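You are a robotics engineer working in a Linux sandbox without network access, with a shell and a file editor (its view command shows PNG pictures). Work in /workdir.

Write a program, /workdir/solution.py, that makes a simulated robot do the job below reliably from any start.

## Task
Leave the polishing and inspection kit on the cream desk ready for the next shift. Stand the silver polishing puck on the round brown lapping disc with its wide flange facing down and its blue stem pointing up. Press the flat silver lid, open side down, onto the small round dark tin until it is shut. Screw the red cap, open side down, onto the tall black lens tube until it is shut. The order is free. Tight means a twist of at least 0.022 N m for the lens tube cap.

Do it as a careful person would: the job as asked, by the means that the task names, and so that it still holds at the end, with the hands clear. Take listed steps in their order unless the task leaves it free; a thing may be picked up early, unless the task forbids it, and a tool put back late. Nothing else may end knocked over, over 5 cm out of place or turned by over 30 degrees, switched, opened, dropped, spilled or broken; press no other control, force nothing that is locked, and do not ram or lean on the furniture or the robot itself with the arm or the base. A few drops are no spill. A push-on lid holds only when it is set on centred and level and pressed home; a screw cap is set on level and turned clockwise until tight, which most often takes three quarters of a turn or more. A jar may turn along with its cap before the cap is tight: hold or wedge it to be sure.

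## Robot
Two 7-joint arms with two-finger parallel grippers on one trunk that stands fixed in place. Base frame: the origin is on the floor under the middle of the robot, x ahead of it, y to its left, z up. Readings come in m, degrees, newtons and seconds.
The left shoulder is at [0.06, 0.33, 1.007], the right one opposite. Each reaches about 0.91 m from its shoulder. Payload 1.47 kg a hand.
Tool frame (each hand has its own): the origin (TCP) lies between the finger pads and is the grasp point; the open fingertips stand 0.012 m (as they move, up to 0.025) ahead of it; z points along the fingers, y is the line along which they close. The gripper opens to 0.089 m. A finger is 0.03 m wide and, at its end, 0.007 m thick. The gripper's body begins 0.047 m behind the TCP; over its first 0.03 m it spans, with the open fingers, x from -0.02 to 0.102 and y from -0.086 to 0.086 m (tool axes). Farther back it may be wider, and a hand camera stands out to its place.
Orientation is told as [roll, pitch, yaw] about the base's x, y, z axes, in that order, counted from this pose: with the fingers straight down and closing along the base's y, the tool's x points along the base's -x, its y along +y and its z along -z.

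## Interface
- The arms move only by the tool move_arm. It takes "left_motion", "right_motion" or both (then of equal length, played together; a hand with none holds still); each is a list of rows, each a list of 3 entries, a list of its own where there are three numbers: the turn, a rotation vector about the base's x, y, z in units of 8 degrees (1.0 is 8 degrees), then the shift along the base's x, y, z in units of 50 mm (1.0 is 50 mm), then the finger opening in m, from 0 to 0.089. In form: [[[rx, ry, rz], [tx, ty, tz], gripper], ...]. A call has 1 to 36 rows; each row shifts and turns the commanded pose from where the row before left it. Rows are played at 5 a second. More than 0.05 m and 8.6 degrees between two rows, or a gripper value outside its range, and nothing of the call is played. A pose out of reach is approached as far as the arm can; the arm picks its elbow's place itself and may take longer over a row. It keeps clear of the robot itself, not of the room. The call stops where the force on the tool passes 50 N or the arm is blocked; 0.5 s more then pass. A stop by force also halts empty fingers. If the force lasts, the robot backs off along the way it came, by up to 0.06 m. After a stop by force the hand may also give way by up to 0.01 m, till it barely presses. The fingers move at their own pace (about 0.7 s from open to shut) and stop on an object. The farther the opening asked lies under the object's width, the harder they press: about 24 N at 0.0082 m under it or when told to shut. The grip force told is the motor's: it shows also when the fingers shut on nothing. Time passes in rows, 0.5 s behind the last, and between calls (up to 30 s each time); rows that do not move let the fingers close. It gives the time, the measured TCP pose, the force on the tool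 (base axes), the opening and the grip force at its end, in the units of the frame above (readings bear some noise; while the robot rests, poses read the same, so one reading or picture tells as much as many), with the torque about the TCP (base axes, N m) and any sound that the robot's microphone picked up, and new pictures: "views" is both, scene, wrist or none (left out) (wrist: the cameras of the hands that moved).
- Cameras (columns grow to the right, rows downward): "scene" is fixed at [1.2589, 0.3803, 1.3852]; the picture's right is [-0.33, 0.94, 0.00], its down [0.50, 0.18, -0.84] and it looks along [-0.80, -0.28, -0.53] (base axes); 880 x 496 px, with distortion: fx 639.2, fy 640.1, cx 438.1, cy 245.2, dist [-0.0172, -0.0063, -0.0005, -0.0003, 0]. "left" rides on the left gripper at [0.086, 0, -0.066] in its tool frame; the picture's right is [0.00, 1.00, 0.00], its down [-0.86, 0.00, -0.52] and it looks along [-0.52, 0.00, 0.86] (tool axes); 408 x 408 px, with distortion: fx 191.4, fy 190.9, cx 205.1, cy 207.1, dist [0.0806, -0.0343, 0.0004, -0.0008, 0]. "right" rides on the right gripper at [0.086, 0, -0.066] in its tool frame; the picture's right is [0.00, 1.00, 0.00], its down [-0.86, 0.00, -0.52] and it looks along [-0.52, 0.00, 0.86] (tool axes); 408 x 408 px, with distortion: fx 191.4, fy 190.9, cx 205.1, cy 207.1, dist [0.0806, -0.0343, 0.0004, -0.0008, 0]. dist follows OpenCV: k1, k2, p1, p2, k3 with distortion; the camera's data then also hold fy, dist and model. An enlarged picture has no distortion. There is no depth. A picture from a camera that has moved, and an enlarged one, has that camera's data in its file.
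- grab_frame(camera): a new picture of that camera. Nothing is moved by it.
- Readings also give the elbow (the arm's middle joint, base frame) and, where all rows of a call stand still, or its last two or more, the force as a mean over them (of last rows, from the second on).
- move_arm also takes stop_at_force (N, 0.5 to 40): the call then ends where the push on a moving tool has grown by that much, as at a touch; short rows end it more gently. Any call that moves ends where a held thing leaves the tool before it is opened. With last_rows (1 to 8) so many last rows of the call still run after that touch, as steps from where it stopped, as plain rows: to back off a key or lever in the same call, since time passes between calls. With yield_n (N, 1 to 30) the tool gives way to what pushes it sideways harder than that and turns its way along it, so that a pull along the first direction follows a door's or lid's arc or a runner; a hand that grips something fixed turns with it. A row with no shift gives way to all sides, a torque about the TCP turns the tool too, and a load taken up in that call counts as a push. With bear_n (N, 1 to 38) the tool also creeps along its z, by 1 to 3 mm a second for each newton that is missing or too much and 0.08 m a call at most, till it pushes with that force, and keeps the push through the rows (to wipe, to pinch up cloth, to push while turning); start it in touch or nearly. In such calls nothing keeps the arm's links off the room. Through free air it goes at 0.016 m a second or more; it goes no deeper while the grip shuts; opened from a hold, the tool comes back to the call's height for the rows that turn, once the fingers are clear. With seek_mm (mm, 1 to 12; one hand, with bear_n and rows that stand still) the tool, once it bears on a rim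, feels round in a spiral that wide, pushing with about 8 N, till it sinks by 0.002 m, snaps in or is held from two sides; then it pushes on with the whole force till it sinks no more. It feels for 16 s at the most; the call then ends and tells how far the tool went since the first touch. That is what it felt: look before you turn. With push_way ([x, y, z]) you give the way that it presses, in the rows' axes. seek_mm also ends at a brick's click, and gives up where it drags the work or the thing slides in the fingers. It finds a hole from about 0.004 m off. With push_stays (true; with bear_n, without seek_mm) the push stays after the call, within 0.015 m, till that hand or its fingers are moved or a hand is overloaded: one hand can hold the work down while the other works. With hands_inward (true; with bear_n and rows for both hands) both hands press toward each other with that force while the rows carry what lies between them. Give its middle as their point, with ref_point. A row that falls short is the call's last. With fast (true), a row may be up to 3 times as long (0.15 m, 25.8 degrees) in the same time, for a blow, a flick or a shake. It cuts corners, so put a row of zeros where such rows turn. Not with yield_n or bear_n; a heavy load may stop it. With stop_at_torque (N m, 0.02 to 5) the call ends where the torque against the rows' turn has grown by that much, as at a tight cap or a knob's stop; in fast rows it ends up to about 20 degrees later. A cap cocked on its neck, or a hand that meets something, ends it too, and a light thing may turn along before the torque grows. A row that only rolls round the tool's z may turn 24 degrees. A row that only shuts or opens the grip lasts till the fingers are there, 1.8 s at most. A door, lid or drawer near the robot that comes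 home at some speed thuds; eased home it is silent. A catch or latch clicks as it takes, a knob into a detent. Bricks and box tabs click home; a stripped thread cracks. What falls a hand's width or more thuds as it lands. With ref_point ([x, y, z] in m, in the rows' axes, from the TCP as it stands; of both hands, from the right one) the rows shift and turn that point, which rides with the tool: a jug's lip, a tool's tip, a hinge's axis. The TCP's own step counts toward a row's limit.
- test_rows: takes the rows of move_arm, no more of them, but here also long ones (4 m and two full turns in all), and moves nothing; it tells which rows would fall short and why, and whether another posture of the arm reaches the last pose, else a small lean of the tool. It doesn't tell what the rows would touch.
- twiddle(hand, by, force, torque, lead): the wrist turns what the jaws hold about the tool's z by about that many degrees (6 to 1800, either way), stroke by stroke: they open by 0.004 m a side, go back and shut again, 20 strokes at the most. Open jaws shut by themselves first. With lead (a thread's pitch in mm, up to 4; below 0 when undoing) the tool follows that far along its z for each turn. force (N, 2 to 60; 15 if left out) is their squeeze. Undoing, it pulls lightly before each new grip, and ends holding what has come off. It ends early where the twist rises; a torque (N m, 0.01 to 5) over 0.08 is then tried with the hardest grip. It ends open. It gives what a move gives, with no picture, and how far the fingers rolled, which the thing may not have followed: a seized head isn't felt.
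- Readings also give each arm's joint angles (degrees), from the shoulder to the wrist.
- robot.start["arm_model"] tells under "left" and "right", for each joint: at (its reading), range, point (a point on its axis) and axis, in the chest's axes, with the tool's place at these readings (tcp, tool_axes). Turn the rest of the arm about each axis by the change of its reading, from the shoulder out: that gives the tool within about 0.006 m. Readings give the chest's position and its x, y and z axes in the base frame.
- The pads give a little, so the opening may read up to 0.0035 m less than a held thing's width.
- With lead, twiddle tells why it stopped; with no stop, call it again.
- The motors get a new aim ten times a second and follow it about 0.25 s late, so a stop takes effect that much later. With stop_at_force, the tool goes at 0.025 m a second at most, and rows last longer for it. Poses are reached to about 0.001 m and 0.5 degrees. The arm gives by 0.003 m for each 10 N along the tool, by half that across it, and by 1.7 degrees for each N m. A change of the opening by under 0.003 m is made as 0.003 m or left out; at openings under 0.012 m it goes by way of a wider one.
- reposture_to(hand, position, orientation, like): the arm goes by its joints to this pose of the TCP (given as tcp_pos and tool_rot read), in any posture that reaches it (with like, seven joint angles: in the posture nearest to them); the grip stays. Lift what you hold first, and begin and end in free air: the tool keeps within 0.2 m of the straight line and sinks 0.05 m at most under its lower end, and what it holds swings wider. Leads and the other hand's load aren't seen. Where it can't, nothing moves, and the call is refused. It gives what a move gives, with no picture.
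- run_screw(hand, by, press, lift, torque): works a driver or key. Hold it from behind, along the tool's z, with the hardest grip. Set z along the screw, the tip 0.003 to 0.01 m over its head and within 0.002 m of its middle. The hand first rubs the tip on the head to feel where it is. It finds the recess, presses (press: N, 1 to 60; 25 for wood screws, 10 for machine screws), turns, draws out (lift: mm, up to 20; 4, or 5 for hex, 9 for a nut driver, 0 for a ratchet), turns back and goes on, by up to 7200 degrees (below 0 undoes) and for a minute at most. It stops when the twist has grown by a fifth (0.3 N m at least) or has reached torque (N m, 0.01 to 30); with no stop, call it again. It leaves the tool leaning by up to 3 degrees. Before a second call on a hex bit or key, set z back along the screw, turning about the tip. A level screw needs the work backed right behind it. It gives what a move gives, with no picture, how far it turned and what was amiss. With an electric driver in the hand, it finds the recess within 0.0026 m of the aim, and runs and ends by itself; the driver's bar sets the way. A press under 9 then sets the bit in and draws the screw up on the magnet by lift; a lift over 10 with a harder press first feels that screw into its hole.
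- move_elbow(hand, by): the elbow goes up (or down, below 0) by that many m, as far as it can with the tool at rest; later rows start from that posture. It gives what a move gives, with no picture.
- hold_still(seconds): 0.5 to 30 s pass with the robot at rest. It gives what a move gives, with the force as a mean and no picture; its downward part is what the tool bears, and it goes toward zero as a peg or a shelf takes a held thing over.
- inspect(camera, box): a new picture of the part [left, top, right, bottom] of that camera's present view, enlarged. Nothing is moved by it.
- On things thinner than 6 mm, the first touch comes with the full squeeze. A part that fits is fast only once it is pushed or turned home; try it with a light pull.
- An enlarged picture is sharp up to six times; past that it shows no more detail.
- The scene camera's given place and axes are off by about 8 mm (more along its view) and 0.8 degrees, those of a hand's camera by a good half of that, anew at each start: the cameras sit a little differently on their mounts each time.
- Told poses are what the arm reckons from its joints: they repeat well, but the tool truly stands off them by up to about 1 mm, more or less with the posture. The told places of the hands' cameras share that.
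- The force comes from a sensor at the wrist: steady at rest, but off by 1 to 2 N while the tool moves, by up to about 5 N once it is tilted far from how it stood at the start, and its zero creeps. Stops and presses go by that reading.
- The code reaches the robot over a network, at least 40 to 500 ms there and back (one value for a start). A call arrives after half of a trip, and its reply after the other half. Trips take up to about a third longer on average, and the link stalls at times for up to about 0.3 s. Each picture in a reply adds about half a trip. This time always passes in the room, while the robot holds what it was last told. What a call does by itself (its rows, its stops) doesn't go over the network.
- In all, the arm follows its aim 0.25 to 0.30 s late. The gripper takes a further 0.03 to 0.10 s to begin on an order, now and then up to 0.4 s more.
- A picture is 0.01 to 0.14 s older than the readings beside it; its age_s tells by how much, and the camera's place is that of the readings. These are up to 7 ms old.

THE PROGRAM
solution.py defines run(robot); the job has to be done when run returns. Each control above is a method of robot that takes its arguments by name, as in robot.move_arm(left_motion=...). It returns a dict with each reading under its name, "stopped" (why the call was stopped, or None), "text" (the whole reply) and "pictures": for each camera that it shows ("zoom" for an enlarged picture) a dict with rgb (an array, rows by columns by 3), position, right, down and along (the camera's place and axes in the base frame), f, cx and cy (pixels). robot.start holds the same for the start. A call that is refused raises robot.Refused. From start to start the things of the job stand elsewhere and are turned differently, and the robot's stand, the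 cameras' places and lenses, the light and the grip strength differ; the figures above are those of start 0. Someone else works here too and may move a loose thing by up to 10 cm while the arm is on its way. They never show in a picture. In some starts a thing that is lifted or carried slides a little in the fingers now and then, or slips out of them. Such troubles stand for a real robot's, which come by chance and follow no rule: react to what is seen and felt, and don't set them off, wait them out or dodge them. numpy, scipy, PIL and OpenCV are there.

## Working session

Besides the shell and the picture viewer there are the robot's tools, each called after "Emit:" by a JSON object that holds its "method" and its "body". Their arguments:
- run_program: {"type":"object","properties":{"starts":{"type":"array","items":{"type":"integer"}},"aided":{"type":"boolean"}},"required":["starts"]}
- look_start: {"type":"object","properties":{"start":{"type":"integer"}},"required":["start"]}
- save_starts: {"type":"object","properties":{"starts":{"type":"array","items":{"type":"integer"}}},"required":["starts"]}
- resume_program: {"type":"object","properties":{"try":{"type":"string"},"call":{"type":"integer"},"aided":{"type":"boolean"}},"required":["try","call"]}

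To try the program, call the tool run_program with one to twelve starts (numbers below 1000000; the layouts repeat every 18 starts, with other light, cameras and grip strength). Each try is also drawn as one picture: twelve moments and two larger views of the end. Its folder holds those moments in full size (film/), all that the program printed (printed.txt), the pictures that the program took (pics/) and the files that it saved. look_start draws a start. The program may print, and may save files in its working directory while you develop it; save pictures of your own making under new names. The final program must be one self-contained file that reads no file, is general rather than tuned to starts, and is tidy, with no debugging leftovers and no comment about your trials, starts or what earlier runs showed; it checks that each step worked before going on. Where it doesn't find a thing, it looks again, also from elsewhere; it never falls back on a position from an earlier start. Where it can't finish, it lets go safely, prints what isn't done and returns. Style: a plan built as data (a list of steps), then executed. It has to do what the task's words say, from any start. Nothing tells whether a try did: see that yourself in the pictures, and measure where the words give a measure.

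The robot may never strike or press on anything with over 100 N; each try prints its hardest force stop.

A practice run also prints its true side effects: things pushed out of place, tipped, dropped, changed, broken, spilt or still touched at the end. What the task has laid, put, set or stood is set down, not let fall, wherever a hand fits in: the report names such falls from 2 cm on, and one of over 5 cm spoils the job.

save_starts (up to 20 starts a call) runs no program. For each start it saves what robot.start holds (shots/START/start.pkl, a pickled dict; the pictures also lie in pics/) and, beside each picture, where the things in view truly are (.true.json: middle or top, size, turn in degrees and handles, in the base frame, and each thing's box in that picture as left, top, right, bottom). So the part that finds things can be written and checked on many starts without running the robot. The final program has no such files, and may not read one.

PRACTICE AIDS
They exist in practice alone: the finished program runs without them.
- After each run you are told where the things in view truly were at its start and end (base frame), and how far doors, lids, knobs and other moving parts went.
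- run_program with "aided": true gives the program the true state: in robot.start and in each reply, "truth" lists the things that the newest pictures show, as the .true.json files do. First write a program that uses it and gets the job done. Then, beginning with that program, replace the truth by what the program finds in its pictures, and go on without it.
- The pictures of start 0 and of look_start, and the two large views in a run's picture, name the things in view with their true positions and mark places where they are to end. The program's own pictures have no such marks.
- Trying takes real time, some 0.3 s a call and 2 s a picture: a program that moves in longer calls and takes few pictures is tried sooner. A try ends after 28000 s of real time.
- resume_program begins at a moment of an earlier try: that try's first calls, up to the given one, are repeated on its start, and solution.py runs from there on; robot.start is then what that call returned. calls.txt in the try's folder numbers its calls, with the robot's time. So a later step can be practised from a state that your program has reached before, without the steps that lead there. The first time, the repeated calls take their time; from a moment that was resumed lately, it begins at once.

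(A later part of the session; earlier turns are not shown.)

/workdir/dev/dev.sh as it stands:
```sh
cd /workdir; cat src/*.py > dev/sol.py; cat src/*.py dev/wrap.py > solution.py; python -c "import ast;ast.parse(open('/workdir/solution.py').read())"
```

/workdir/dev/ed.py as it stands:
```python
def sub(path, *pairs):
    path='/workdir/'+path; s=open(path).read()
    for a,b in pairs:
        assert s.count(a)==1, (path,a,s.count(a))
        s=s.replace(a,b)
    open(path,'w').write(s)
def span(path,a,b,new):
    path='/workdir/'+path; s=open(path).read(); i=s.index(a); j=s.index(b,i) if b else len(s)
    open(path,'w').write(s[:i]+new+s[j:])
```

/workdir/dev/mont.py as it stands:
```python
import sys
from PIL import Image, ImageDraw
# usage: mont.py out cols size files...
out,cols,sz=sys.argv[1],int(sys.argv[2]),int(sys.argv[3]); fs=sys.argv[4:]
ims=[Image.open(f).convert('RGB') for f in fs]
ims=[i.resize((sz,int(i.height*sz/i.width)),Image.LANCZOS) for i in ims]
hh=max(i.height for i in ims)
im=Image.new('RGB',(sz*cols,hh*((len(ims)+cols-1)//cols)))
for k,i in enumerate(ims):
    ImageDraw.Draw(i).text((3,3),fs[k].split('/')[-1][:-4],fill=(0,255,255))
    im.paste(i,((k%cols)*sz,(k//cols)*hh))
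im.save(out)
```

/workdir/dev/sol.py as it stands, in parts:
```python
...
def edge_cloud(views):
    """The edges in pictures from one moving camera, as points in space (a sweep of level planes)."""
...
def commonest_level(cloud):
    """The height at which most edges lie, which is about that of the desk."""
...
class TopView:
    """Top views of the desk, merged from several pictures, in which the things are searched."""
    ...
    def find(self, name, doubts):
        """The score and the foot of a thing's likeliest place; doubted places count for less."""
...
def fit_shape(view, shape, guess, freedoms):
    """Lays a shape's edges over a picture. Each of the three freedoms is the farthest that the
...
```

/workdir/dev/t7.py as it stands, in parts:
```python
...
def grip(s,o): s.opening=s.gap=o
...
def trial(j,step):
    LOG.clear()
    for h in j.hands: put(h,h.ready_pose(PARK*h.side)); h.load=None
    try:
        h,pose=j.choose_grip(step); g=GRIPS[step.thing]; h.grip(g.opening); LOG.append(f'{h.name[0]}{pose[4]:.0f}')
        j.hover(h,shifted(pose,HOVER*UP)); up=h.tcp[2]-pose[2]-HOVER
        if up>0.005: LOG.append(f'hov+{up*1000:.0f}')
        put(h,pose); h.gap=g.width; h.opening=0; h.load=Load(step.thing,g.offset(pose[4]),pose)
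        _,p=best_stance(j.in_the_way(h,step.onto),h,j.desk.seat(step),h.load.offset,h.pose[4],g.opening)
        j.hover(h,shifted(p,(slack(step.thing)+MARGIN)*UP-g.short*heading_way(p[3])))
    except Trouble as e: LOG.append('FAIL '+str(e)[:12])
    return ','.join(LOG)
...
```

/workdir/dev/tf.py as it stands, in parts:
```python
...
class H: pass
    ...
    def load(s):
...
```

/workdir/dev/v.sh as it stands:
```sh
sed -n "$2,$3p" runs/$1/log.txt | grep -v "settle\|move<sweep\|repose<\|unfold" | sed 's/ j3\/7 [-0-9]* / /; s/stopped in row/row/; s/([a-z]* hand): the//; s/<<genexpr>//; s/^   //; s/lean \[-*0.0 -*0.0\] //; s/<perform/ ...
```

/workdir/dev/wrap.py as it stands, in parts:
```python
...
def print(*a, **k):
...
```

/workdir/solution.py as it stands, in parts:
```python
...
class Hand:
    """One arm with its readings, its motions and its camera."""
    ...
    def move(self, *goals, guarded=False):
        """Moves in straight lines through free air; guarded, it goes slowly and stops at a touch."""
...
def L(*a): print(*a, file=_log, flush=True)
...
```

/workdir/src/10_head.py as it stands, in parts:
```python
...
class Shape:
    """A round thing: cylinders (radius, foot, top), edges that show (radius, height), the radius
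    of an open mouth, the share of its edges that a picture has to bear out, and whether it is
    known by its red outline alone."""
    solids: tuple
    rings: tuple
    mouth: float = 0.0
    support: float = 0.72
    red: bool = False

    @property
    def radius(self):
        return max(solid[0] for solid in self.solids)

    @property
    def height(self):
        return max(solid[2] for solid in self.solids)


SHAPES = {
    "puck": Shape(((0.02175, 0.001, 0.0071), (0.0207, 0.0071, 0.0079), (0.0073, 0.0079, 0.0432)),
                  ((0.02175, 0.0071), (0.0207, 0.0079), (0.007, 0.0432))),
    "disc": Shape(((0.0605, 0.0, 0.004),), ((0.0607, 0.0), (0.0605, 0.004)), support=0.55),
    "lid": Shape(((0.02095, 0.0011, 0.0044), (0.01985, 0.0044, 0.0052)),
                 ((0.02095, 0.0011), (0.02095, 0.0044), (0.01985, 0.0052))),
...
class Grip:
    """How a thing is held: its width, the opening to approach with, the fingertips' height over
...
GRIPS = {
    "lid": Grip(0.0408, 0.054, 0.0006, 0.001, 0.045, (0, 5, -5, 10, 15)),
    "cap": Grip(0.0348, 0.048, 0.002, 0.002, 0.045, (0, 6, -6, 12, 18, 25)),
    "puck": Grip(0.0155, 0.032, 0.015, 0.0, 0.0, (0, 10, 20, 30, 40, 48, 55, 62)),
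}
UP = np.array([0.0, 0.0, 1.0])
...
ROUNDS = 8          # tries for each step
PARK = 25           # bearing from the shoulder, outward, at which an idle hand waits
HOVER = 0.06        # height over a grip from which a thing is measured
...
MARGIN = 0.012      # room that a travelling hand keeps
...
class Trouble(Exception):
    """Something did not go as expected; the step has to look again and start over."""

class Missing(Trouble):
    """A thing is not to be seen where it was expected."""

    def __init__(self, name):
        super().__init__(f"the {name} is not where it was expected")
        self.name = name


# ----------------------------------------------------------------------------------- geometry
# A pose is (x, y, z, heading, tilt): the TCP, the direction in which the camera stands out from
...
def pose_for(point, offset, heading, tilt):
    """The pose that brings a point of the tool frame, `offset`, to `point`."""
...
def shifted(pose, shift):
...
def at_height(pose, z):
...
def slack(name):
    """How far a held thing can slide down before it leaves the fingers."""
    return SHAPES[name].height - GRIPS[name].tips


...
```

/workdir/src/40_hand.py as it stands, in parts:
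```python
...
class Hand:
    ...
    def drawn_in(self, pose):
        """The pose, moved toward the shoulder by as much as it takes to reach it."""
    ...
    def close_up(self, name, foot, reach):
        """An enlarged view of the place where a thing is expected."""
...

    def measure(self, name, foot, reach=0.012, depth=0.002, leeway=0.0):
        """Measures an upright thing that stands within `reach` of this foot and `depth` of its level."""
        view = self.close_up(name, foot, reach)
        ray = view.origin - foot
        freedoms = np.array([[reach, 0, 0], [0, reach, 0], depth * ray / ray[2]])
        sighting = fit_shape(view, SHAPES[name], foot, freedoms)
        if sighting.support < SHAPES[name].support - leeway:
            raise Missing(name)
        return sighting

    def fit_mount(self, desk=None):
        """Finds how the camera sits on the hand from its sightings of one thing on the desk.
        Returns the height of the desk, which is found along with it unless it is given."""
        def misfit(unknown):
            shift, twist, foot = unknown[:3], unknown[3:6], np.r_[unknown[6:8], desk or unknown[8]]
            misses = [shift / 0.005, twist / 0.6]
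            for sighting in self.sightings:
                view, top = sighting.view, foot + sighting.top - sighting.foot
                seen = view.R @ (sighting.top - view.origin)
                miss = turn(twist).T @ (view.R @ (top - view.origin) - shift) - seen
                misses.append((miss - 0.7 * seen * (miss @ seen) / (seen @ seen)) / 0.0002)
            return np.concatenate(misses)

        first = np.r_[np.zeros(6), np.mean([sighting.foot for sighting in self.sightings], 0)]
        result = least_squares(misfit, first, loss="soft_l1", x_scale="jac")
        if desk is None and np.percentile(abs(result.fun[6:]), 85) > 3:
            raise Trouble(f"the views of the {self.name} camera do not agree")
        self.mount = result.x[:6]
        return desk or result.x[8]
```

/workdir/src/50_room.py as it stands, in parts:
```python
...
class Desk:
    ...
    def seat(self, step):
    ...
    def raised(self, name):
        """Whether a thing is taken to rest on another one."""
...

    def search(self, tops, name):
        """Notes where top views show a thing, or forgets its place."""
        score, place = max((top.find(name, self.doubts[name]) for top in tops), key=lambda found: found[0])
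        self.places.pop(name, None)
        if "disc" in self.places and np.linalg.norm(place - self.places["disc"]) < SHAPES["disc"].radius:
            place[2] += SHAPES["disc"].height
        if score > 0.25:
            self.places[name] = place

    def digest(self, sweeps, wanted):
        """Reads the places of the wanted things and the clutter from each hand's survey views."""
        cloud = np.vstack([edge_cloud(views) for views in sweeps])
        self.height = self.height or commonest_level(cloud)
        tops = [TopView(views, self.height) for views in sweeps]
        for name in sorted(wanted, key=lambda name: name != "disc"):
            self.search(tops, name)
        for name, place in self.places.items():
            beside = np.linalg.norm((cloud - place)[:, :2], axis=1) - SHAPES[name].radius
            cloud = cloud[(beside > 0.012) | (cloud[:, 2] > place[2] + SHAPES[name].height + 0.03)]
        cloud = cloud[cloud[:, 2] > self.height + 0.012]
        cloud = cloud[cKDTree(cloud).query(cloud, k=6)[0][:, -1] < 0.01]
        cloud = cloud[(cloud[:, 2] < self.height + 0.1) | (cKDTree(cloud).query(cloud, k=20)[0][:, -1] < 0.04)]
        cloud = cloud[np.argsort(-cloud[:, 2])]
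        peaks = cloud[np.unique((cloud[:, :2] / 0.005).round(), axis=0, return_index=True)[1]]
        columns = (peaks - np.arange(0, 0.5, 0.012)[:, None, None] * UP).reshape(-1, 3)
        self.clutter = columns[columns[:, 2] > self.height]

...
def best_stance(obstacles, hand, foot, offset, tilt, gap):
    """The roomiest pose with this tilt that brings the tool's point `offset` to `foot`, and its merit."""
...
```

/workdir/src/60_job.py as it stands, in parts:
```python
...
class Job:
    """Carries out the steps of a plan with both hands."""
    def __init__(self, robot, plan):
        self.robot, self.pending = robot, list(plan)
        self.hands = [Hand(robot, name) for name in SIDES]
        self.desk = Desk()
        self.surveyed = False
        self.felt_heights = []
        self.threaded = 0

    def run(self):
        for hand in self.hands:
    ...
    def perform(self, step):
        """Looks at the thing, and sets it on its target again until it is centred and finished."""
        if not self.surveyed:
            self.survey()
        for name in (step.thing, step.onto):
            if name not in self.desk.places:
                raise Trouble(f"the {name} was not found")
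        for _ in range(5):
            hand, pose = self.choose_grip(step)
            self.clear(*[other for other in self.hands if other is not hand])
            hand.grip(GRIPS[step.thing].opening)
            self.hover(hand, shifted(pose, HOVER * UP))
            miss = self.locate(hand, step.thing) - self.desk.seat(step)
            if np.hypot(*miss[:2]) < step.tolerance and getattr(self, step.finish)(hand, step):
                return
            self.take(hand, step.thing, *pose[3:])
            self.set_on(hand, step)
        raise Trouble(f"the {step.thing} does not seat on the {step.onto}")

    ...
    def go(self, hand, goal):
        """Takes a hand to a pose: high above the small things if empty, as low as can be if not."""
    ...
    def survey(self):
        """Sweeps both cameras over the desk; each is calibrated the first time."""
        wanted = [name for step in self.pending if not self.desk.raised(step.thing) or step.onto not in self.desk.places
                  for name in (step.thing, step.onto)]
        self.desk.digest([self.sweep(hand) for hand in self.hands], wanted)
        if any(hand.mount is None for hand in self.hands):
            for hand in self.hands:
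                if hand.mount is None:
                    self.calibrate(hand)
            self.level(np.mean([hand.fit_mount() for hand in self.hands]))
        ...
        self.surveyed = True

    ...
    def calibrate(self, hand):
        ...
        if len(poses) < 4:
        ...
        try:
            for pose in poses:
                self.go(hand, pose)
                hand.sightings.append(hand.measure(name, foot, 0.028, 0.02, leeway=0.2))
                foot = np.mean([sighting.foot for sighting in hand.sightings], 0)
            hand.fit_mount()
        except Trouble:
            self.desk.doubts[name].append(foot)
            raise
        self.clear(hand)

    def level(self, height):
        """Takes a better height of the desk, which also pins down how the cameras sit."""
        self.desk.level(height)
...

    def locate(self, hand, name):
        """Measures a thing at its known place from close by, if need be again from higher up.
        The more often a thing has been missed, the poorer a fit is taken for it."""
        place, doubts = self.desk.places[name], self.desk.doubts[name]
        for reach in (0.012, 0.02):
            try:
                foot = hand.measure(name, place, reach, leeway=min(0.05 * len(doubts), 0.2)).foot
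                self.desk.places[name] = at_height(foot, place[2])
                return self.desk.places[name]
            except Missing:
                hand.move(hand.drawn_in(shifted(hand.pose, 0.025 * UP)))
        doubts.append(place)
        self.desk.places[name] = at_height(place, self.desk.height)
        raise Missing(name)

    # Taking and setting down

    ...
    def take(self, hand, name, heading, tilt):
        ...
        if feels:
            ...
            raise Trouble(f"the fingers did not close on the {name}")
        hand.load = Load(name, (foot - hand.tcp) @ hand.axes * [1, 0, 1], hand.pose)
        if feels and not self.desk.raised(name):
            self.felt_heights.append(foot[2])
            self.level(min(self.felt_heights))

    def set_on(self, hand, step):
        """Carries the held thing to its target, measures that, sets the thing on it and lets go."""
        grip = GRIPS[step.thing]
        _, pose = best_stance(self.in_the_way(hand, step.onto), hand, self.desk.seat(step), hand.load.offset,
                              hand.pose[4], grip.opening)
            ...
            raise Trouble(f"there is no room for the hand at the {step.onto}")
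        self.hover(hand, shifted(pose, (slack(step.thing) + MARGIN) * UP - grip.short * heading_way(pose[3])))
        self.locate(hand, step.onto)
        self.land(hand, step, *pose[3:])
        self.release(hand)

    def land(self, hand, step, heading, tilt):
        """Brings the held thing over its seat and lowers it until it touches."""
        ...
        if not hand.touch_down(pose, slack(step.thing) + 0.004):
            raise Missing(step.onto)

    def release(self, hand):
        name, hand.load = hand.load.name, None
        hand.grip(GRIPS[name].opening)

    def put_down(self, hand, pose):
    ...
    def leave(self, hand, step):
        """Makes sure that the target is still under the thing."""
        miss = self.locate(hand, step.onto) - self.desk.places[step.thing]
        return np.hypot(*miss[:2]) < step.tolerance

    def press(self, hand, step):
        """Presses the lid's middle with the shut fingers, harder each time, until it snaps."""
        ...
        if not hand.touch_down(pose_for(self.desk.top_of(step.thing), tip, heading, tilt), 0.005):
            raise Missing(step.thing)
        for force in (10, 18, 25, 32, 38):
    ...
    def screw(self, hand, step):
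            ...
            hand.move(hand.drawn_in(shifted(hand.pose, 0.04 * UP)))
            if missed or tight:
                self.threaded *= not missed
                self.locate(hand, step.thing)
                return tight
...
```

```bash
cd /workdir && python - <<'E'
import sys; sys.path.insert(0,'dev')
from ed import sub, span
sub('src/10_head.py',
('''((0.02175, 0.0071), (0.0207, 0.0079), (0.007, 0.0432))),''','''((0.02175, 0.0071), (0.0207, 0.0079), (0.007, 0.0432)), support=0.45),'''),
('''    """How far a held thing can slide down before it leaves the fingers."""
    return SHAPES[name].height - GRIPS[name].tips''','''    """How far a held thing may have slid down in the fingers."""
    return min(SHAPES[name].height - GRIPS[name].tips, 0.012)'''))
sub('src/50_room.py',
('''        if "disc" in self.places and np.linalg.norm(place - self.places["disc"]) < SHAPES["disc"].radius:
''','''        overlap = SHAPES["disc"].radius + 0.8 * SHAPES[name].radius
        if "disc" in self.places and np.linalg.norm(place - self.places["disc"]) < overlap:
'''))
sub('src/60_job.py',
('''        self.threaded = 0

    def run''','''        self.last_set = None
        self.threaded = 0

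    def run'''),
('''        grip = GRIPS[step.thing]
        _, pose = best_stance(self.in''','''        grip, self.last_set = GRIPS[step.thing], None
        _, pose = best_stance(self.in'''),
('(slack(step.thing) + MARGIN) * UP - grip.short','(slack(step.thing) + 1.2 * MARGIN) * UP - grip.short'),
('''        self.land(hand, step, *pose[3:])
        self.release(hand)
''','''        self.land(hand, step, *pose[3:])
        self.release(hand)
        self.last_set = step
'''),
('''        """Makes sure that the target is still under the thing."""''','''        """Makes sure that the thing was set down, not dropped, and that its target is still under it."""'''),
('''        return np.hypot(*miss[:2]) < step.tolerance

    def press''','''        return self.last_set is step and np.hypot(*miss[:2]) < step.tolerance

    def press'''),
('''            if missed or tight:
                self.threaded *= not missed
''','''            if missed:
                self.threaded = 0
            if missed or tight:
'''))
E
cat > dev/fault2.py <<'E'
_rng = np.random.default_rng(int(_tm.time() * 1000) % 100000 + __import__('os').getpid()); _D = {'puck': [(60, 80), (0, 12), (55, 75)], 'lid': [(3, 14)]}
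_la = Job.land
def _l(s, hand, step, heading, tilt):
    if _D.get(step.thing):
        d = _rng.uniform(*_D[step.thing].pop(0)); seat = s.desk.seat(step)
        if d < 15: s.desk.places[step.thing] = seat
        way = hand.load.source[:3] - seat; way[2] = 0; way /= np.linalg.norm(way)
        hand.move(at_height(pose_for(seat + d / 1000 * way, hand.load.offset, heading, tilt), hand.tcp[2]))
        L('PRINT drop', step.thing, round(d)); s.release(hand); hand.grip(0.0); raise Trouble('forced drop')
    return _la(s, hand, step, heading, tilt)
Job.land = _l
_be = Hand.bear
def _b(s, poses, force, **o):
    if 'stop_at_torque' in o and not _S.get('fj'):
        r = _be(s, poses[:3], force, **o)
        if not r['stopped']: _S['fj'] = 1; L('PRINT false jam'); r = dict(r, stopped='x')
        return r
    return _be(s, poses, force, **o)
Hand.bear = _b
E
sed -i 's/(slack(step.thing)+MARGIN)/(slack(step.thing)+1.2*MARGIN)/' dev/t7.py; sh dev/build.sh; timeout 500 python dev/t7.py 0 | cut -c1-100; sh dev/dev.sh; cat dev/fault2.py >> solution.py
```

```text
_start1 r0,z37 | r0,z126 | l10,z31
start23 l0,z40 | r-6,z129 | l0,z34
start25 l-5,z37 | r0,z126 | l0,z31
start27 r-5,z36 | r0,z125 | l0,z30
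start32 l0,z37via | r0,z127 | l0,z31via
start20 r0,z38 | r0,z127 | l48,z32
start22 r0,z37 | r0,z127 | l0,z32
start36 l0,z37 | r0,z127 | l0,z32
start39 r0,z36 | r0,z126 | l30,z30
start42 r0,z37 | r0,z126 | l20,z31
start44 r0,z37 | r0,z126 | l10,z31
start46 r0,z37 | r0,z126 | l0,z31
start47 r0,z37 | r0,z126 | l10,z31
start48 r0,z36via | r0,z125 | l0,z30
start49 r-5,z36 | r0,z126 | l20,z31
start51 r-5,z36 | r0,z126 | l10,z31
start53 r0,z36 | r0,z126 | l20,z30
```

Emit:
{"method": "run_program", "body": {"starts": [74,81,83,86], "aided": true}}

```text
start 74: the program ran to its end; ended at 1036 s after 609 calls; force stops 0; side effects: puck tipped; puck on the floor; puck was dropped, not set down; picture: runs/029_start74/film.png
truly, at the start (base frame, m): polishing puck middle [0.849, -0.042, 0.771], turned -38.0 degrees; lapping disc middle [0.702, 0.092, 0.752], turned 6.0 degrees; gel tin middle [0.652, -0.096, 0.758], turned 34.0 degrees; extra long lens tube middle [0.598, -0.381, 0.8], turned 85.0 degrees; lens tube cap middle [0.691, -0.4, 0.756], turned -90.0 degrees; gel tin lid middle [0.701, -0.22, 0.752], turned -90.0 degrees; lens case middle [0.776, -0.491, 0.761], turned -90.0 degrees; spare lamp supply current dial middle [0.494, 0.813, 0.848], turned to 0.0 degrees (shut 0.0, open 180.0); mounted lens middle [0.65, 0.453, 0.756], turned -90.0 degrees; spare amplifier middle [0.67, 0.84, 1.03], turned -108.0 degrees; stereo microscope power button middle [0.683, 0.383, 0.778], slid to -0.0 (shut 0.0, open 0.002); parts box middle [0.793, -0.612, 0.8], turned -96.0 degrees; microscope head middle [0.812, 0.313, 1.02], slid to 0.0238 (shut 0.0, open 0.024); microscope zoom knob middle [0.836, 0.36, 1.01], turned to 0.0 degrees (shut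 0.0, open 120.0)
truly, at the end (base frame, m): polishing puck middle [0.482, 0.417, 0.015], turned -20.0 degrees; lapping disc middle [0.702, 0.092, 0.752], turned 6.0 degrees; gel tin middle [0.654, -0.096, 0.758], turned 34.0 degrees; extra long lens tube middle [0.608, -0.39, 0.8], turned 69.0 degrees; lens tube cap middle [0.608, -0.39, 0.856], turned -105.0 degrees; spare lamp supply current dial middle [0.494, 0.813, 0.848], turned to 0.0 degrees (shut 0.0, open 180.0); mounted lens middle [0.65, 0.453, 0.756], turned -90.0 degrees; spare amplifier middle [0.67, 0.84, 1.03], turned -108.0 degrees; microscope head middle [0.812, 0.313, 1.02], slid to 0.0238 (shut 0.0, open 0.024)
truly, parts that move: spare lamp supply current dial turns from 0 (shut) to 180 (open) degrees: 0 at the start, 0 to 0 on the way, 0 at the end; stereo microscope power button slides from 0 (shut) to 2 (open) mm: -0 at the start, -0 to -0 on the way, -0 at the end; microscope head slides from 0 (shut) to 24 (open) mm: 23.8 at the start, 23.8 to 23.8 on the way, 23.8 at the end; microscope zoom knob turns from 0 (shut) to 120 (open) degrees: 0 at the start, 0 to 0 on the way, 0 at the end; microscope focus knob turns from 0 (shut) to 300 (open) degrees: 297.5 at the start, 297.5 to 297.5 on the way, 297.5 at the end
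trouble while trying to press the lid onto the tin: forced drop
trouble while trying to screw the cap onto the lens tube: the tube is not where it was expected
trouble while trying to stand the puck on the lapping disc: the puck slipped out of the fingers
done: press the lid onto the tin
done: screw the cap onto the lens tube
trouble while trying to stand the puck on the lapping disc: forced drop
trouble while trying to stand the puck on the lapping disc: forced drop
trouble while clearing the left hand: the left arm was stopped on its way
trouble while trying to stand the puck on the lapping disc: the puck is not where it was expected
trouble while trying to stand the puck on the lapping disc: the puck was not found
trouble while trying to stand the puck on the lapping disc: the puck was not found
trouble while trying to stand the puck on the lapping disc: the puck was not found
trouble while trying to stand the puck on the lapping disc: the puck was not found
not done: stand the puck on the lapping disc

start 81: the program ran to its end; ended at 1473 s after 878 calls; force stops 0; side effects: puck on the floor; puck was dropped, not set down; picture: runs/029_start81/film.png
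truly, at the start (base frame, m): polishing puck middle [0.618, 0.178, 0.771], turned -87.0 degrees; lapping disc middle [0.547, 0.27, 0.752], turned -84.0 degrees; gel tin middle [0.583, 0.118, 0.758], turned 99.0 degrees; extra long lens tube middle [0.63, -0.147, 0.8], turned -19.0 degrees; gel tin lid middle [0.58, -0.133, 0.752], turned -90.0 degrees; lens tube cap middle [0.57, -0.313, 0.756], turned -90.0 degrees; lens case middle [0.655, -0.403, 0.761], turned -90.0 degrees; parts box middle [0.76, -0.113, 0.775], turned -90.0 degrees
truly, at the end (base frame, m): polishing puck middle [-0.034, 0.454, 0.021], turned -136.0 degrees; lapping disc middle [0.547, 0.27, 0.752], turned -84.0 degrees; gel tin middle [0.58, 0.119, 0.758], turned 99.0 degrees; extra long lens tube middle [0.631, -0.141, 0.8], turned -43.0 degrees; mounted lens middle [0.6, 0.503, 0.756], turned -90.0 degrees; microscope head middle [0.762, 0.363, 1.02], slid to 0.0238 (shut 0.0, open 0.024); parts box middle [0.672, -0.524, 0.8], turned -96.0 degrees; microscope zoom knob middle [0.786, 0.41, 1.01], turned to 0.0 degrees (shut 0.0, open 120.0); lens case middle [0.655, -0.403, 0.761], turned -90.0 degrees
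truly, parts that move: microscope head slides from 0 (shut) to 24 (open) mm: 23.8 at the start, 23.8 to 23.8 on the way, 23.8 at the end; stereo microscope power button slides from 0 (shut) to 2 (open) mm: -0 at the start, -0 to -0 on the way, -0 at the end; microscope zoom knob turns from 0 (shut) to 120 (open) degrees: 0 at the start, 0 to 0 on the way, 0 at the end
trouble while trying to press the lid onto the tin: forced drop
trouble while trying to screw the cap onto the lens tube: the tube is not where it was expected
trouble while trying to stand the puck on the lapping disc: forced drop
trouble while clearing the left hand: the left arm was stopped on its way
trouble while trying to press the lid onto the tin: the lid is not where it was expected
done: screw the cap onto the lens tube
trouble while trying to stand the puck on the lapping disc: forced drop
trouble while clearing the left hand: the left arm was stopped on its way
trouble while trying to press the lid onto the tin: the tin was not found
trouble while trying to stand the puck on the lapping disc: forced drop
trouble while trying to press the lid onto the tin: the tin was not found
trouble while trying to stand the puck on the lapping disc: the puck is not where it was expected
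trouble while trying to press the lid onto the tin: the tin was not found
trouble while trying to stand the puck on the lapping disc: the puck was not found
trouble while trying to press the lid onto the tin: the tin was not found
trouble while trying to stand the puck on the lapping disc: the puck was not found
trouble while trying to press the lid onto the tin: the tin was not found
trouble while trying to stand the puck on the lapping disc: the puck was not found
trouble while trying to press the lid onto the tin: the tin was not found
trouble while trying to stand the puck on the lapping disc: the puck was not found
not done: press the lid onto the tin
not done: stand the puck on the lapping disc

start 83: the program ran to its end; ended at 1414 s after 837 calls; force stops 0; side effects: puck tipped; puck on the floor; tape tin was pushed out of place; puck was dropped, not set down; polishing puck was let fall 101 cm into its place; picture: runs/029_start83/film.png
truly, at the start (base frame, m): polishing puck middle [0.653, 0.17, 0.771], turned -6.0 degrees; lapping disc middle [0.788, 0.181, 0.752], turned 12.0 degrees; gel tin middle [0.6, 0.001, 0.758], turned -29.0 degrees; extra long lens tube middle [0.52, -0.156, 0.8], turned -99.0 degrees; spare lamp supply current dial middle [0.444, 0.863, 0.848], turned to 0.0 degrees (shut 0.0, open 180.0); mounted lens middle [0.6, 0.503, 0.756], turned -90.0 degrees; lens tube cap middle [0.626, -0.35, 0.756], turned -90.0 degrees; spare amplifier middle [0.62, 0.89, 1.03], turned -108.0 degrees; gel tin lid middle [0.636, -0.17, 0.752], turned -90.0 degrees; stereo microscope power button middle [0.633, 0.433, 0.778], slid to -0.0 (shut 0.0, open 0.002); microscope head middle [0.762, 0.363, 1.02], slid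 to 0.0238 (shut 0.0, open 0.024); microscope zoom knob middle [0.786, 0.41, 1.01], turned to 0.0 degrees (shut 0.0, open 120.0)
truly, at the end (base frame, m): polishing puck middle [0.415, 0.493, 0.015], turned -170.0 degrees; lapping disc middle [0.788, 0.181, 0.752], turned 12.0 degrees; gel tin middle [0.592, 0.064, 0.758], turned -26.0 degrees; extra long lens tube middle [0.52, -0.159, 0.8], turned -112.0 degrees; mounted lens middle [0.6, 0.503, 0.756], turned -90.0 degrees; microscope head middle [0.762, 0.363, 1.02], slid to 0.0238 (shut 0.0, open 0.024); microscope zoom knob middle [0.786, 0.41, 1.01], turned to 0.0 degrees (shut 0.0, open 120.0); lens tube cap middle [0.52, -0.159, 0.856], turned -82.0 degrees; parts box middle [0.728, -0.562, 0.8], turned -96.0 degrees; lens case middle [0.711, -0.441, 0.761], turned -90.0 degrees
truly, parts that move: spare lamp supply current dial turns from 0 (shut) to 180 (open) degrees: 0 at the start, 0 to 0 on the way, 0 at the end; stereo microscope power button slides from 0 (shut) to 2 (open) mm: -0 at the start, -0 to -0 on the way, -0 at the end; microscope head slides from 0 (shut) to 24 (open) mm: 23.8 at the start, 23.8 to 23.8 on the way, 23.8 at the end; microscope zoom knob turns from 0 (shut) to 120 (open) degrees: 0 at the start, 0 to 0 on the way, 0 at the end; microscope focus knob turns from 0 (shut) to 300 (open) degrees: 297.5 at the start, 297.5 to 297.5 on the way, 297.5 at the end
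trouble while trying to press the lid onto the tin: forced drop
trouble while trying to screw the cap onto the lens tube: the tube is not where it was expected
trouble while trying to stand the puck on the lapping disc: forced drop
trouble while trying to press the lid onto the tin: the lid is not where it was expected
done: screw the cap onto the lens tube
trouble while trying to stand the puck on the lapping disc: forced drop
trouble while trying to press the lid onto the tin: the tin was not found
trouble while trying to stand the puck on the lapping disc: the puck is not where it was expected
trouble while trying to press the lid onto the tin: the tin was not found
trouble while trying to stand the puck on the lapping disc: the puck was not found
trouble while trying to press the lid onto the tin: the tin was not found
trouble while trying to stand the puck on the lapping disc: the puck was not found
trouble while trying to press the lid onto the tin: the tin was not found
trouble while trying to stand the puck on the lapping disc: the puck was not found
trouble while trying to press the lid onto the tin: the tin was not found
trouble while trying to stand the puck on the lapping disc: the puck was not found
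trouble while trying to press the lid onto the tin: the tin was not found
trouble while trying to stand the puck on the lapping disc: the puck was not found
not done: press the lid onto the tin
not done: stand the puck on the lapping disc

start 86: the program ran to its end; ended at 1166 s after 715 calls; force stops 0; side effects: puck was dropped, not set down; polishing puck was let fall 9 cm into its place; picture: runs/029_start86/film.png
truly, at the start (base frame, m): polishing puck middle [0.586, 0.3, 0.771], turned -7.0 degrees; lapping disc middle [0.675, 0.165, 0.752], turned 123.0 degrees; gel tin middle [0.545, 0.062, 0.758], turned -105.0 degrees; extra long lens tube middle [0.729, -0.329, 0.8], turned -145.0 degrees; spare lamp supply current dial middle [0.444, 0.863, 0.848], turned to 0.0 degrees (shut 0.0, open 180.0); spare amplifier middle [0.62, 0.89, 1.03], turned -108.0 degrees; lens tube cap middle [0.57, -0.239, 0.756], turned -90.0 degrees; mounted lens middle [0.6, 0.503, 0.756], turned -90.0 degrees; spare lamp supply middle [0.62, 0.89, 0.85], turned -108.0 degrees; gel tin lid middle [0.58, -0.059, 0.752], turned -90.0 degrees; stereo microscope power button middle [0.633, 0.433, 0.778], slid to -0.0 (shut 0.0, open 0.002); lens case middle [0.655, -0.33, 0.761], turned -90.0 degrees; microscope zoom knob middle [0.786, 0.41, 1.01], turned to 0.0 degrees (shut 0.0, open 120.0); microscope head middle [0.762, 0.363, 1.02], slid to 0.0238 (shut 0.0, open 0.024); parts box middle [0.672, -0.451, 0.8], turned -96.0 degrees
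truly, at the end (base frame, m): polishing puck middle [0.575, 0.253, 0.771], turned -97.0 degrees; lapping disc middle [0.675, 0.165, 0.752], turned 123.0 degrees; gel tin middle [0.621, 0.009, 0.758], turned -102.0 degrees; extra long lens tube middle [0.731, -0.328, 0.8], turned -153.0 degrees; mounted lens middle [0.6, 0.503, 0.756], turned -90.0 degrees; microscope head middle [0.762, 0.363, 1.02], slid to 0.0238 (shut 0.0, open 0.024); parts box middle [0.672, -0.451, 0.8], turned -96.0 degrees; microscope zoom knob middle [0.786, 0.41, 1.01], turned to 0.0 degrees (shut 0.0, open 120.0); lens tube cap middle [0.731, -0.328, 0.856], turned -109.0 degrees; lens case middle [0.655, -0.33, 0.761], turned -90.0 degrees
truly, parts that move: spare lamp supply current dial turns from 0 (shut) to 180 (open) degrees: 0 at the start, 0 to 0 on the way, 0 at the end; stereo microscope power button slides from 0 (shut) to 2 (open) mm: -0 at the start, -0 to -0 on the way, -0 at the end; microscope zoom knob turns from 0 (shut) to 120 (open) degrees: 0 at the start, 0 to 0 on the way, 0 at the end; microscope head slides from 0 (shut) to 24 (open) mm: 23.8 at the start, 23.8 to 23.8 on the way, 23.8 at the end; microscope focus knob turns from 0 (shut) to 300 (open) degrees: 297.5 at the start, 297.5 to 297.5 on the way, 297.5 at the end
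trouble while trying to press the lid onto the tin: the tin is not where it was expected
trouble while trying to screw the cap onto the lens tube: the tube is not where it was expected
trouble while trying to stand the puck on the lapping disc: the puck slipped out of the fingers
trouble while trying to press the lid onto the tin: forced drop
done: screw the cap onto the lens tube
trouble while trying to stand the puck on the lapping disc: the puck slipped out of the fingers
done: press the lid onto the tin
trouble while trying to stand the puck on the lapping disc: forced drop
trouble while trying to stand the puck on the lapping disc: forced drop
trouble while clearing the left hand: the left arm was stopped on its way
trouble while trying to stand the puck on the lapping disc: the fingers did not close on the puck
trouble while trying to stand the puck on the lapping disc: the fingers did not close on the puck
trouble while trying to stand the puck on the lapping disc: the fingers did not close on the puck
trouble while trying to stand the puck on the lapping disc: the fingers did not close on the puck
not done: stand the puck on the lapping disc
```

```bash
cd /workdir && for s in 81 83; do n=$(grep -n "drop lid" runs/029_start$s/log.txt | head -1 | cut -d: -f1); tail -n +$n runs/029_start$s/log.txt | grep "drop lid\|TRUTH [lt]i\|FIT.* [lt]i[dn] " | head -9 | cut -c1-120; echo; done; grep "TRUTH tin\|FIT.* tin\|HELD puck\|TRUTH puck" runs/029_start86/log.txt | head -12 | cut -c1-120; grep -B3 -A1 "TRUTH tin" runs/029_start83/log.txt | tail -7 | cut -c1-130;  python dev/mont.py /tmp/m.png 4 300 $(ls runs/029_start81/fit*_lid.jpg | tail -n 2) $(ls runs/029_start83/fit*_lid.jpg | tail -n 2)
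```

```text
PRINT drop lid 3
   TRUTH lid [0.585, 0.116, 0.789] [0.585, 0.116, 0.77] tilt 0
   FIT 24 lid [585.45 117.46 767.66] d [-1.0 -1.0 -0.1] sup 0.94 true [0.585, 0.116] 0.767 0
   TRUTH tin [0.584, 0.117, 0.758] [0.58, 0.119, 0.758] tilt 0
   TRUTH lid [0.59, 0.114, 0.768] [0.586, 0.116, 0.769] tilt 0
   FIT 25 lid [586.21 117.42 769.33] d [0.8 -0.0 1.6] sup 0.64 true [0.586, 0.116] 0.766 0
   FIT 26 lid [585.10 117.96 765.72] d [-0.4 0.5 -2.0] sup 0.66 true [0.586, 0.116] 0.766 0

PRINT drop lid 9
   TRUTH tin [0.6, 0.001, 0.758] [0.592, 0.064, 0.758] tilt 0
   TRUTH lid [0.602, -0.008, 0.788] [0.594, 0.056, 0.768] tilt 0
   FIT 24 lid [587.81 14.45 769.07] d [-10.8 13.0 1.6] sup 0.03 true [0.594, 0.056] 0.766 0
   FIT 25 lid [579.57 18.06 767.44] d [-19.1 16.6 -0.0] sup 0.06 true [0.594, 0.056] 0.766 0

   FIT 1 tin [549.15 58.49 750.39] d [0.7 -2.3 1.5] sup 0.92 true [0.545, 0.062] 0.75 0
   FIT 2 tin [544.05 58.38 748.15] d [-5.1 -0.1 -2.2] sup 0.90 true [0.545, 0.062] 0.75 0
   FIT 3 tin [546.54 57.83 750.46] d [-0.1 -0.6 1.2] sup 0.89 true [0.545, 0.062] 0.75 0
   TRUTH tin [0.545, 0.062, 0.758] [0.584, 0.035, 0.758] tilt 0
   TRUTH tin [0.584, 0.035, 0.758] [0.592, 0.029, 0.758] tilt 0
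   FIT 4 tin [541.85 81.38 769.64] d [-4.7 23.1 20.0] sup 0.20 true [0.592, 0.029] 0.75 0
   TRUTH tin [0.592, 0.029, 0.758] [0.621, 0.01, 0.758] tilt 0
   HELD puck [-12.9 36.7 -31.4] tilt 0
   FIT 26 tin [622.27 10.32 750.88] d [1.5 1.9 0.7] sup 0.93 true [0.621, 0.01] 0.75 0
   HELD puck [-10.8 35.0 -31.5] tilt 0
   FIT 33 tin [620.98 8.79 749.84] d [-1.3 -1.5 -0.4] sup 0.92 true [0.621, 0.01] 0.75 0
   HELD puck [-2.0 0.8 0.3] tilt 0
   FIT 14 tin [598.63 1.50 751.32] d [-0.6 1.9 0.7] sup 0.94 true [0.6, 0.001] 0.75 0
124 224s r move<_l<set_on 3 [601.0 -8.2 810.8] [-0.2 0.3 -148.6] F [-0.7 -0.4 0.1] Tz 0.01 g 42.3 j3/7 5 2 
PRINT drop lid 9
   TRUTH tin [0.6, 0.001, 0.758] [0.592, 0.064, 0.758] tilt 0
   TRUTH lid [0.602, -0.008, 0.788] [0.594, 0.056, 0.768] tilt 0
```

View /tmp/m.png

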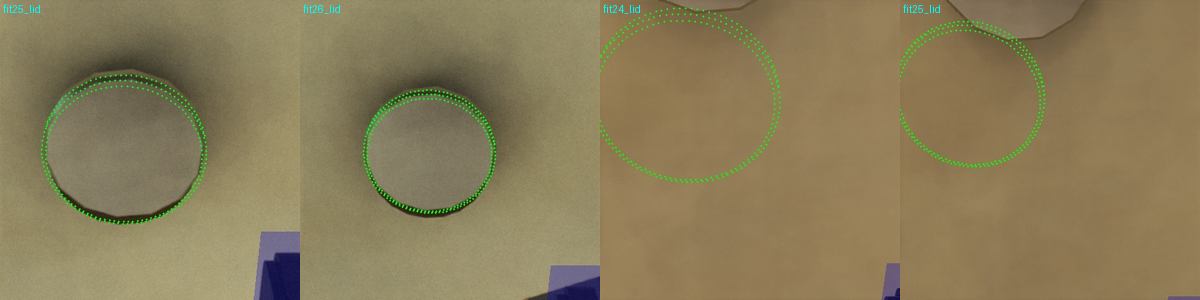

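```bash
cd /workdir && n=$(grep -n "FIT 24 lid" runs/029_start81/log.txt | head -1 | cut -d: -f1); sh dev/v.sh 029_start81 $((n-3)) $((n+18)) 135; grep "FIT.* tin" runs/029_start81/log.txt | tail -1; for s in 81 83; do grep DIGEST runs/029_start$s/log.txt | tail -1 | grep -o "'lid[^e]*e[^]]*]"; done; grep -h "bear<press" runs/024_start*/log.txt | grep snap | awk '{print $6}' | tr '\n' ' '
```

```text
302 541s l grip<run 2 [404.2 489.9 1077.6] [0.2 0.3 -155.2] F [0.0 0.1 0.1] Tz 0.0 g 54.0 0.1 14 
304 548s l move<go<hover 13 [587.5 117.6 852.6] [-0.3 0.0 158.2] F [-0.3 -0.3 0.0] Tz 0.0 g 54.0 2 
FIT 24 lid [585.45 117.46 767.66] d [-1.0 -1.0 -0.1] sup 0.94 true [0.585, 0.116] 0.767 0
306 550s l grip<press 2 [587.5 117.8 852.5] [-0.3 0.0 158.2] F [-0.2 -0.2 -0.1] Tz 0.0 g 0.0 22.3 2 
307 553s l move<touch_down<press 11 5 [585.1 117.6 801.2] [0.2 0.0 158.2] F [-0.3 -0.2 0.1] Tz 0.0 g 0.0 2 
309 557s l touch_down<press 18 3 [585.3 117.3 796.4] [-0.3 0.0 158.2] F [0.4 -0.2 -0.1] Tz 0.0 g 0.0 2 row 13: force changed 
310 560s l bear<_b<press 10 10 [585.8 117.3 795.0] [-0.3 0.3 158.2] F [-1.1 0.6 9.9] Tz 0.01 g 0.0 2 
311 562s l bear<_b<press 10 18 [586.3 117.0 794.9] [0.2 0.8 158.1] F [-2.3 1.1 19.4] Tz 0.0 g 0.0 2 
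312 565s l bear<_b<press 10 25 [587.2 116.4 794.7] [0.0 1.2 158.1] F [-1.9 1.8 25.7] Tz 0.0 g 0.0 2 
313 568s l bear<_b<press 10 32 [587.9 116.1 794.6] [0.1 1.5 158.1] F [-1.9 0.8 33.6] Tz 0.0 g 0.0 2 
314 571s l bear<_b<press 10 38 [589.0 115.9 794.5] [0.0 2.0 158.1] F [-2.8 1.9 40.6] Tz 0.01 g 0.0 2 
TRUTH tin [0.584, 0.117, 0.758] [0.58, 0.119, 0.758] tilt 0
TRUTH lid [0.59, 0.114, 0.768] [0.586, 0.116, 0.769] tilt 0
315 572s l move<press 1 [584.9 117.6 795.4] [0.1 0.0 158.1] F [0.3 -0.3 0.4] Tz 0.01 g 0.0 2 
316 573s l move<press 2 [585.0 117.4 851.7] [0.1 0.0 158.1] F [0.1 -0.3 -0.3] Tz 0.0 g 0.0 1 
317 574s l grip<press 2 [585.4 117.2 852.2] [0.1 0.1 158.1] F [0.3 -0.1 -0.1] Tz 0.01 g 54.0 0.1 1 
FIT 25 lid [586.21 117.42 769.33] d [0.8 -0.0 1.6] sup 0.64 true [0.586, 0.116] 0.766 0
319 576s l move<locate<press 1 [584.9 117.3 876.4] [0.1 0.0 158.1] F [0.0 0.0 -0.7] Tz 0.01 g 54.0 1 
FIT 26 lid [585.10 117.96 765.72] d [-0.4 0.5 -2.0] sup 0.66 true [0.586, 0.116] 0.766 0
321 577s l move<locate<press 1 [584.3 117.6 901.5] [-0.4 0.1 158.1] F [-0.4 0.2 -0.4] Tz 0.01 g 54.0 2 
   FIT 14 tin [586.40 118.41 751.82] d [-0.6 -1.6 1.1] sup 0.91 true [0.583, 0.118] 0.75 0
'lid': '[596 136] e[11 20]
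'lid': '[598 64] e[4 8]
18 18 18 18 18 25 25 25 18 18 18 18 
```

```bash
cd /workdir && python - <<'E'
import sys; sys.path.insert(0,'dev')
from ed import sub, span
sub('src/10_head.py',
('''(0.007, 0.0432)), support=0.45),''','''(0.007, 0.0432))),'''),
('''    """How far a held thing may have slid down in the fingers."""
    return min(SHAPES[name].height - GRIPS[name].tips, 0.012)''','''    """How far a held thing can slide down before it leaves the fingers."""
    return SHAPES[name].height - GRIPS[name].tips'''),
('Grip(0.0155, 0.032, 0.015,','Grip(0.0155, 0.032, 0.017,'),
('the share of its edges that a picture has to bear out, and whether it is\n    known by','the share of its edges that a good fit bears out, and whether it is\n    known by'),
('PARK = 25 ','FAIR_FIT = 0.45     # share of a thing\'s edges under which it counts as not seen\nPARK = 25 '))
span('src/10_head.py','class Missing','# ---------','')
span('src/40_hand.py','    def measure(','    def fit_mount','''    def measure(self, name, foot, reach, depth=0.002):
        """Measures an upright thing that stands within `reach` of this foot and `depth` of its level."""
        view = self.close_up(name, foot, reach)
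        ray = view.origin - foot
        return fit_shape(view, SHAPES[name], foot, np.array([[reach, 0, 0], [0, reach, 0], depth * ray / ray[2]]))

''')
span('src/50_room.py','    def search(','        for name, place in self.places.items():\n            beside','''    def lose(self, name):
        """Notes that a thing is not at its place, and returns the trouble to be raised."""
        self.doubts[name].append(self.places[name])
        self.places[name] = at_height(self.places[name], self.height)
        return Trouble(f"the {name} is not where it was expected")

    def search(self, tops, name):
        """Where top views show a thing, as a dictionary that is empty if they do not."""
        score, place = max((top.find(name, self.doubts[name]) for top in tops), key=lambda found: found[0])
        return {name: place} if score > 0.25 else {}

    def search_pair(self, sweeps, tops, step):
        """Notes the places of a step's two things, of which one may lie on the other and hide it."""
        found = self.search(tops, step.thing) | self.search(tops, step.onto)
        overlap = SHAPES[step.onto].radius + 0.7 * SHAPES[step.thing].radius
        if len(found) < 2 or np.linalg.norm(found[step.thing] - found[step.onto]) < overlap:
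            seat = self.height + SHAPES[step.onto].height + GRIPS[step.thing].seat
            if stacked := self.search([TopView(views, seat) for views in sweeps], step.thing):
                found = {step.onto: at_height(stacked[step.thing], self.height)} | found | stacked
        self.places = {name: place for name, place in self.places.items() if name not in (step.thing, step.onto)}
        self.places |= found

    def digest(self, sweeps, steps):
        """Reads the places of these steps' things and the clutter from each hand's survey views."""
        cloud = np.vstack([edge_cloud(views) for views in sweeps])
        self.height = self.height or commonest_level(cloud)
        tops = [TopView(views, self.height) for views in sweeps]
        for step in steps:
            self.search_pair(sweeps, tops, step)
''')
sub('src/60_job.py',
('        self.last_set = None\n        self.threaded = 0\n','        self.lifted = set()\n        self.threaded = 0\n'),
('grip, self.last_set = GRIPS[step.thing], None','grip = GRIPS[step.thing]'),
('        self.last_set = step\n',''),
('that the thing was set down, not dropped, and that its target is still under it.','that the target is still under the thing.'),
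('return self.last_set is step and np.hypot','return np.hypot'),
('''        """Looks at the thing, and sets it on its target again until it is centred and finished."""''',
 '''        """Looks at the thing, and sets it on its target again until it is centred and finished.
        One that was lifted and never let go has fallen, and is set down anew wherever it lies."""'''),
('''            if np.hypot(*miss[:2]) < step.tolerance and getattr(self, step.finish)(hand, step):
''','''            seated = np.hypot(*miss[:2]) < step.tolerance and step.thing not in self.lifted
            if seated and getattr(self, step.finish)(hand, step):
'''),
('''        wanted = [name for step in self.pending if not self.desk.raised(step.thing) or step.onto not in self.desk.places
                  for name in (step.thing, step.onto)]
''','''        wanted = [step for step in self.pending if not self.desk.raised(step.thing)]
'''),
('''        try:
            for pose in poses:
                self.go(hand, pose)
                hand.sightings.append(hand.measure(name, foot, 0.028, 0.02, leeway=0.2))
                foot = np.mean([sighting.foot for sighting in hand.sightings], 0)
            hand.fit_mount()
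        except Trouble:
            self.desk.doubts[name].append(foot)
            raise
''','''        try:
            for pose in poses:
                self.go(hand, pose)
                hand.sightings.append(hand.measure(name, foot, 0.028, 0.02))
                if hand.sightings[-1].support < FAIR_FIT:
                    raise Trouble(f"the {hand.name} camera does not see the {name}")
                foot = np.mean([sighting.foot for sighting in hand.sightings], 0)
            hand.fit_mount()
        except Trouble:
            self.desk.doubts[name].append(foot)
            raise
'''),
('''hand.axes * [1, 0, 1], hand.pose)
''','''hand.axes * [1, 0, 1], hand.pose)
        self.lifted.add(name)
'''),
('''        name, hand.load = hand.load.name, None
''','''        name, hand.load = hand.load.name, None
        self.lifted.remove(name)
'''),
('raise Missing(step.onto)','raise self.desk.lose(step.onto)'),
('raise Missing(step.thing)','raise self.desk.lose(step.thing)'))
span('src/60_job.py','    def locate(','    # Taking and','''    def locate(self, hand, name):
        """Measures a thing at its known place from close by; after a poor fit, again from higher up."""
        place = self.desk.places[name]
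        sighting = hand.measure(name, place, 0.012)
        if sighting.support < SHAPES[name].support:
            hand.move(hand.drawn_in(shifted(hand.pose, 0.025 * UP)))
            sighting = max(sighting, hand.measure(name, place, 0.02), key=lambda each: each.support)
        if sighting.support < FAIR_FIT:
            raise self.desk.lose(name)
        self.desk.places[name] = at_height(sighting.foot, place[2])
        return self.desk.places[name]

''')
E
grep -n "Missing" src/*.py; sed -n 128,140p src/10_head.py; cat dev/sim.py; sh dev/build.sh; grep -h FIT runs/02[0489]_start*/log.txt | awk '{for(i=1;i<=NF;i++) if($i=="sup" && $(i+1)<0.72 && $(i+1)>0.25) print $3,$(i+1)}' | sort | uniq -c | awk '{printf "%s:%s(%s) ",$2,$3,$1}'
```

```text
    (80, 0, (0.0, 0.0, 0.15)),
)


class Trouble(Exception):
    """Something did not go as expected; the step has to look again and start over."""


# ----------------------------------------------------------------------------------- geometry
# A pose is (x, y, z, heading, tilt): the TCP, the direction in which the camera stands out from
# the fingers, and how far the fingers lean from straight down toward that direction.

def ramp(value, low, high):
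import sys; sys.path.insert(0,'/workdir/dev')
from tf import *
class R:
    Refused=RuntimeError
    start=pickle.load(open('/workdir/shots/0/start.pkl','rb'))
def put(h,pose): h.pose=np.array(pose,float); h.tcp=h.pose[:3]; h.axes=axes_of(h.pose)
def job_of(p):
    sw,wanted,dv=pickle.load(open(p,'rb')); j=Job(R(),PLAN); vars(j.desk).update(dv); j.desk.doubts={n:[] for n in SHAPES}
    for h in j.hands: put(h,h.ready_pose(PARK*h.side))
    return j,sw
def hmap(j,scale=3):
    c=j.desk.clutter; H=np.zeros((130,320))
    ij=((c[:,:2]-[0.35,-0.8])/0.005).astype(int); ok=(ij>=0).all(1)&(ij<H.shape).all(1)
    np.maximum.at(H,tuple(ij[ok].T),c[ok,2]-j.desk.height)
    im=cv2.applyColorMap((np.clip(H/0.35,0,1)*255).astype(np.uint8),cv2.COLORMAP_TURBO); im[H==0]=255
    im=cv2.resize(im,None,fx=scale,fy=scale,interpolation=cv2.INTER_NEAREST)
    for n,p in j.desk.places.items():
        q=((p[:2]-[0.35,-0.8])/0.005*scale).astype(int)[::-1]; cv2.circle(im,tuple(q.tolist()),int(SHAPES[n].radius/0.005*scale),(0,0,0),1); cv2.putText(im,n,tuple(q.tolist()),0,0.4,(0,0,255))
    return im
disc:0.65(1) disc:0.66(2) disc:0.68(1) lid:0.30(1) lid:0.53(2) lid:0.56(1) lid:0.59(1) lid:0.64(2) lid:0.66(1) lid:0.68(1) puck:0.27(1) puck:0.31(1) puck:0.36(1) puck:0.42(1) puck:0.43(1) puck:0.45(1) puck:0.46(1) puck:0.47(1) puck:0.49(1) puck:0.53(2) puck:0.54(4) puck:0.56(3) puck:0.59(2) puck:0.61(1) puck:0.64(1) puck:0.65(1) puck:0.71(1) tube:0.27(1) 
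```

```bash
cd /workdir && cat > dev/lowfit.py <<'E'
import sys,re,glob,numpy as np
out=[]
for r in sys.argv[1:]:
    for l in open(r+'/log.txt'):
        m=re.match(r'\s+FIT (\d+) (\w+) \[([-\d. ]+)\].* sup ([\d.]+) true \[([-\d., ]+)\] ([\d.]+) (\d+)',l)
        if m and 0.25<float(m[4])<0.72 and m[2]!='disc':
            e=np.array(m[3].split(),float)[:2]-np.array(m[5].split(','),float)*1000
            out.append((m[2],float(m[4]),f'{r[-11:-8]}/{r[-2:]}#{m[1]} e{np.hypot(*e):.0f} z{m[6][2:]} t{m[7]}'))
print('; '.join(f'{a} {b} {c}' for a,b,c in sorted(out)))
E
python dev/lowfit.py runs/02[049]_start*
```

```text
lid 0.3 029/74#23 e21 z766 t0; lid 0.53 020/48#12 e1 z75 t0; lid 0.53 020/48#9 e7 z75 t0; lid 0.56 020/48#7 e6 z75 t0; lid 0.59 020/48#11 e5 z75 t0; lid 0.64 020/48#10 e1 z75 t0; lid 0.64 029/81#25 e1 z766 t0; lid 0.66 029/81#26 e2 z766 t0; lid 0.68 020/22#6 e9 z75 t0; puck 0.27 029/81#37 e595 z0 t0; puck 0.31 029/81#38 e586 z0 t0; puck 0.36 029/86#40 e136 z75 t0; puck 0.42 029/86#43 e142 z75 t0; puck 0.43 029/86#45 e142 z75 t0; puck 0.45 029/86#42 e141 z75 t0; puck 0.46 029/86#46 e142 z75 t0; puck 0.47 029/86#41 e138 z75 t0; puck 0.49 029/86#44 e128 z75 t0; puck 0.54 029/81#32 e3 z749 t8; puck 0.59 020/48#1 e5 z75 t0; puck 0.59 029/74#34 e1 z749 t9; puck 0.61 020/48#4 e2 z75 t0; puck 0.64 020/48#2 e3 z75 t0; puck 0.65 020/48#6 e2 z75 t0; puck 0.71 020/48#5 e4 z75 t0; tube 0.27 029/86#23 e26 z799 t0
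```

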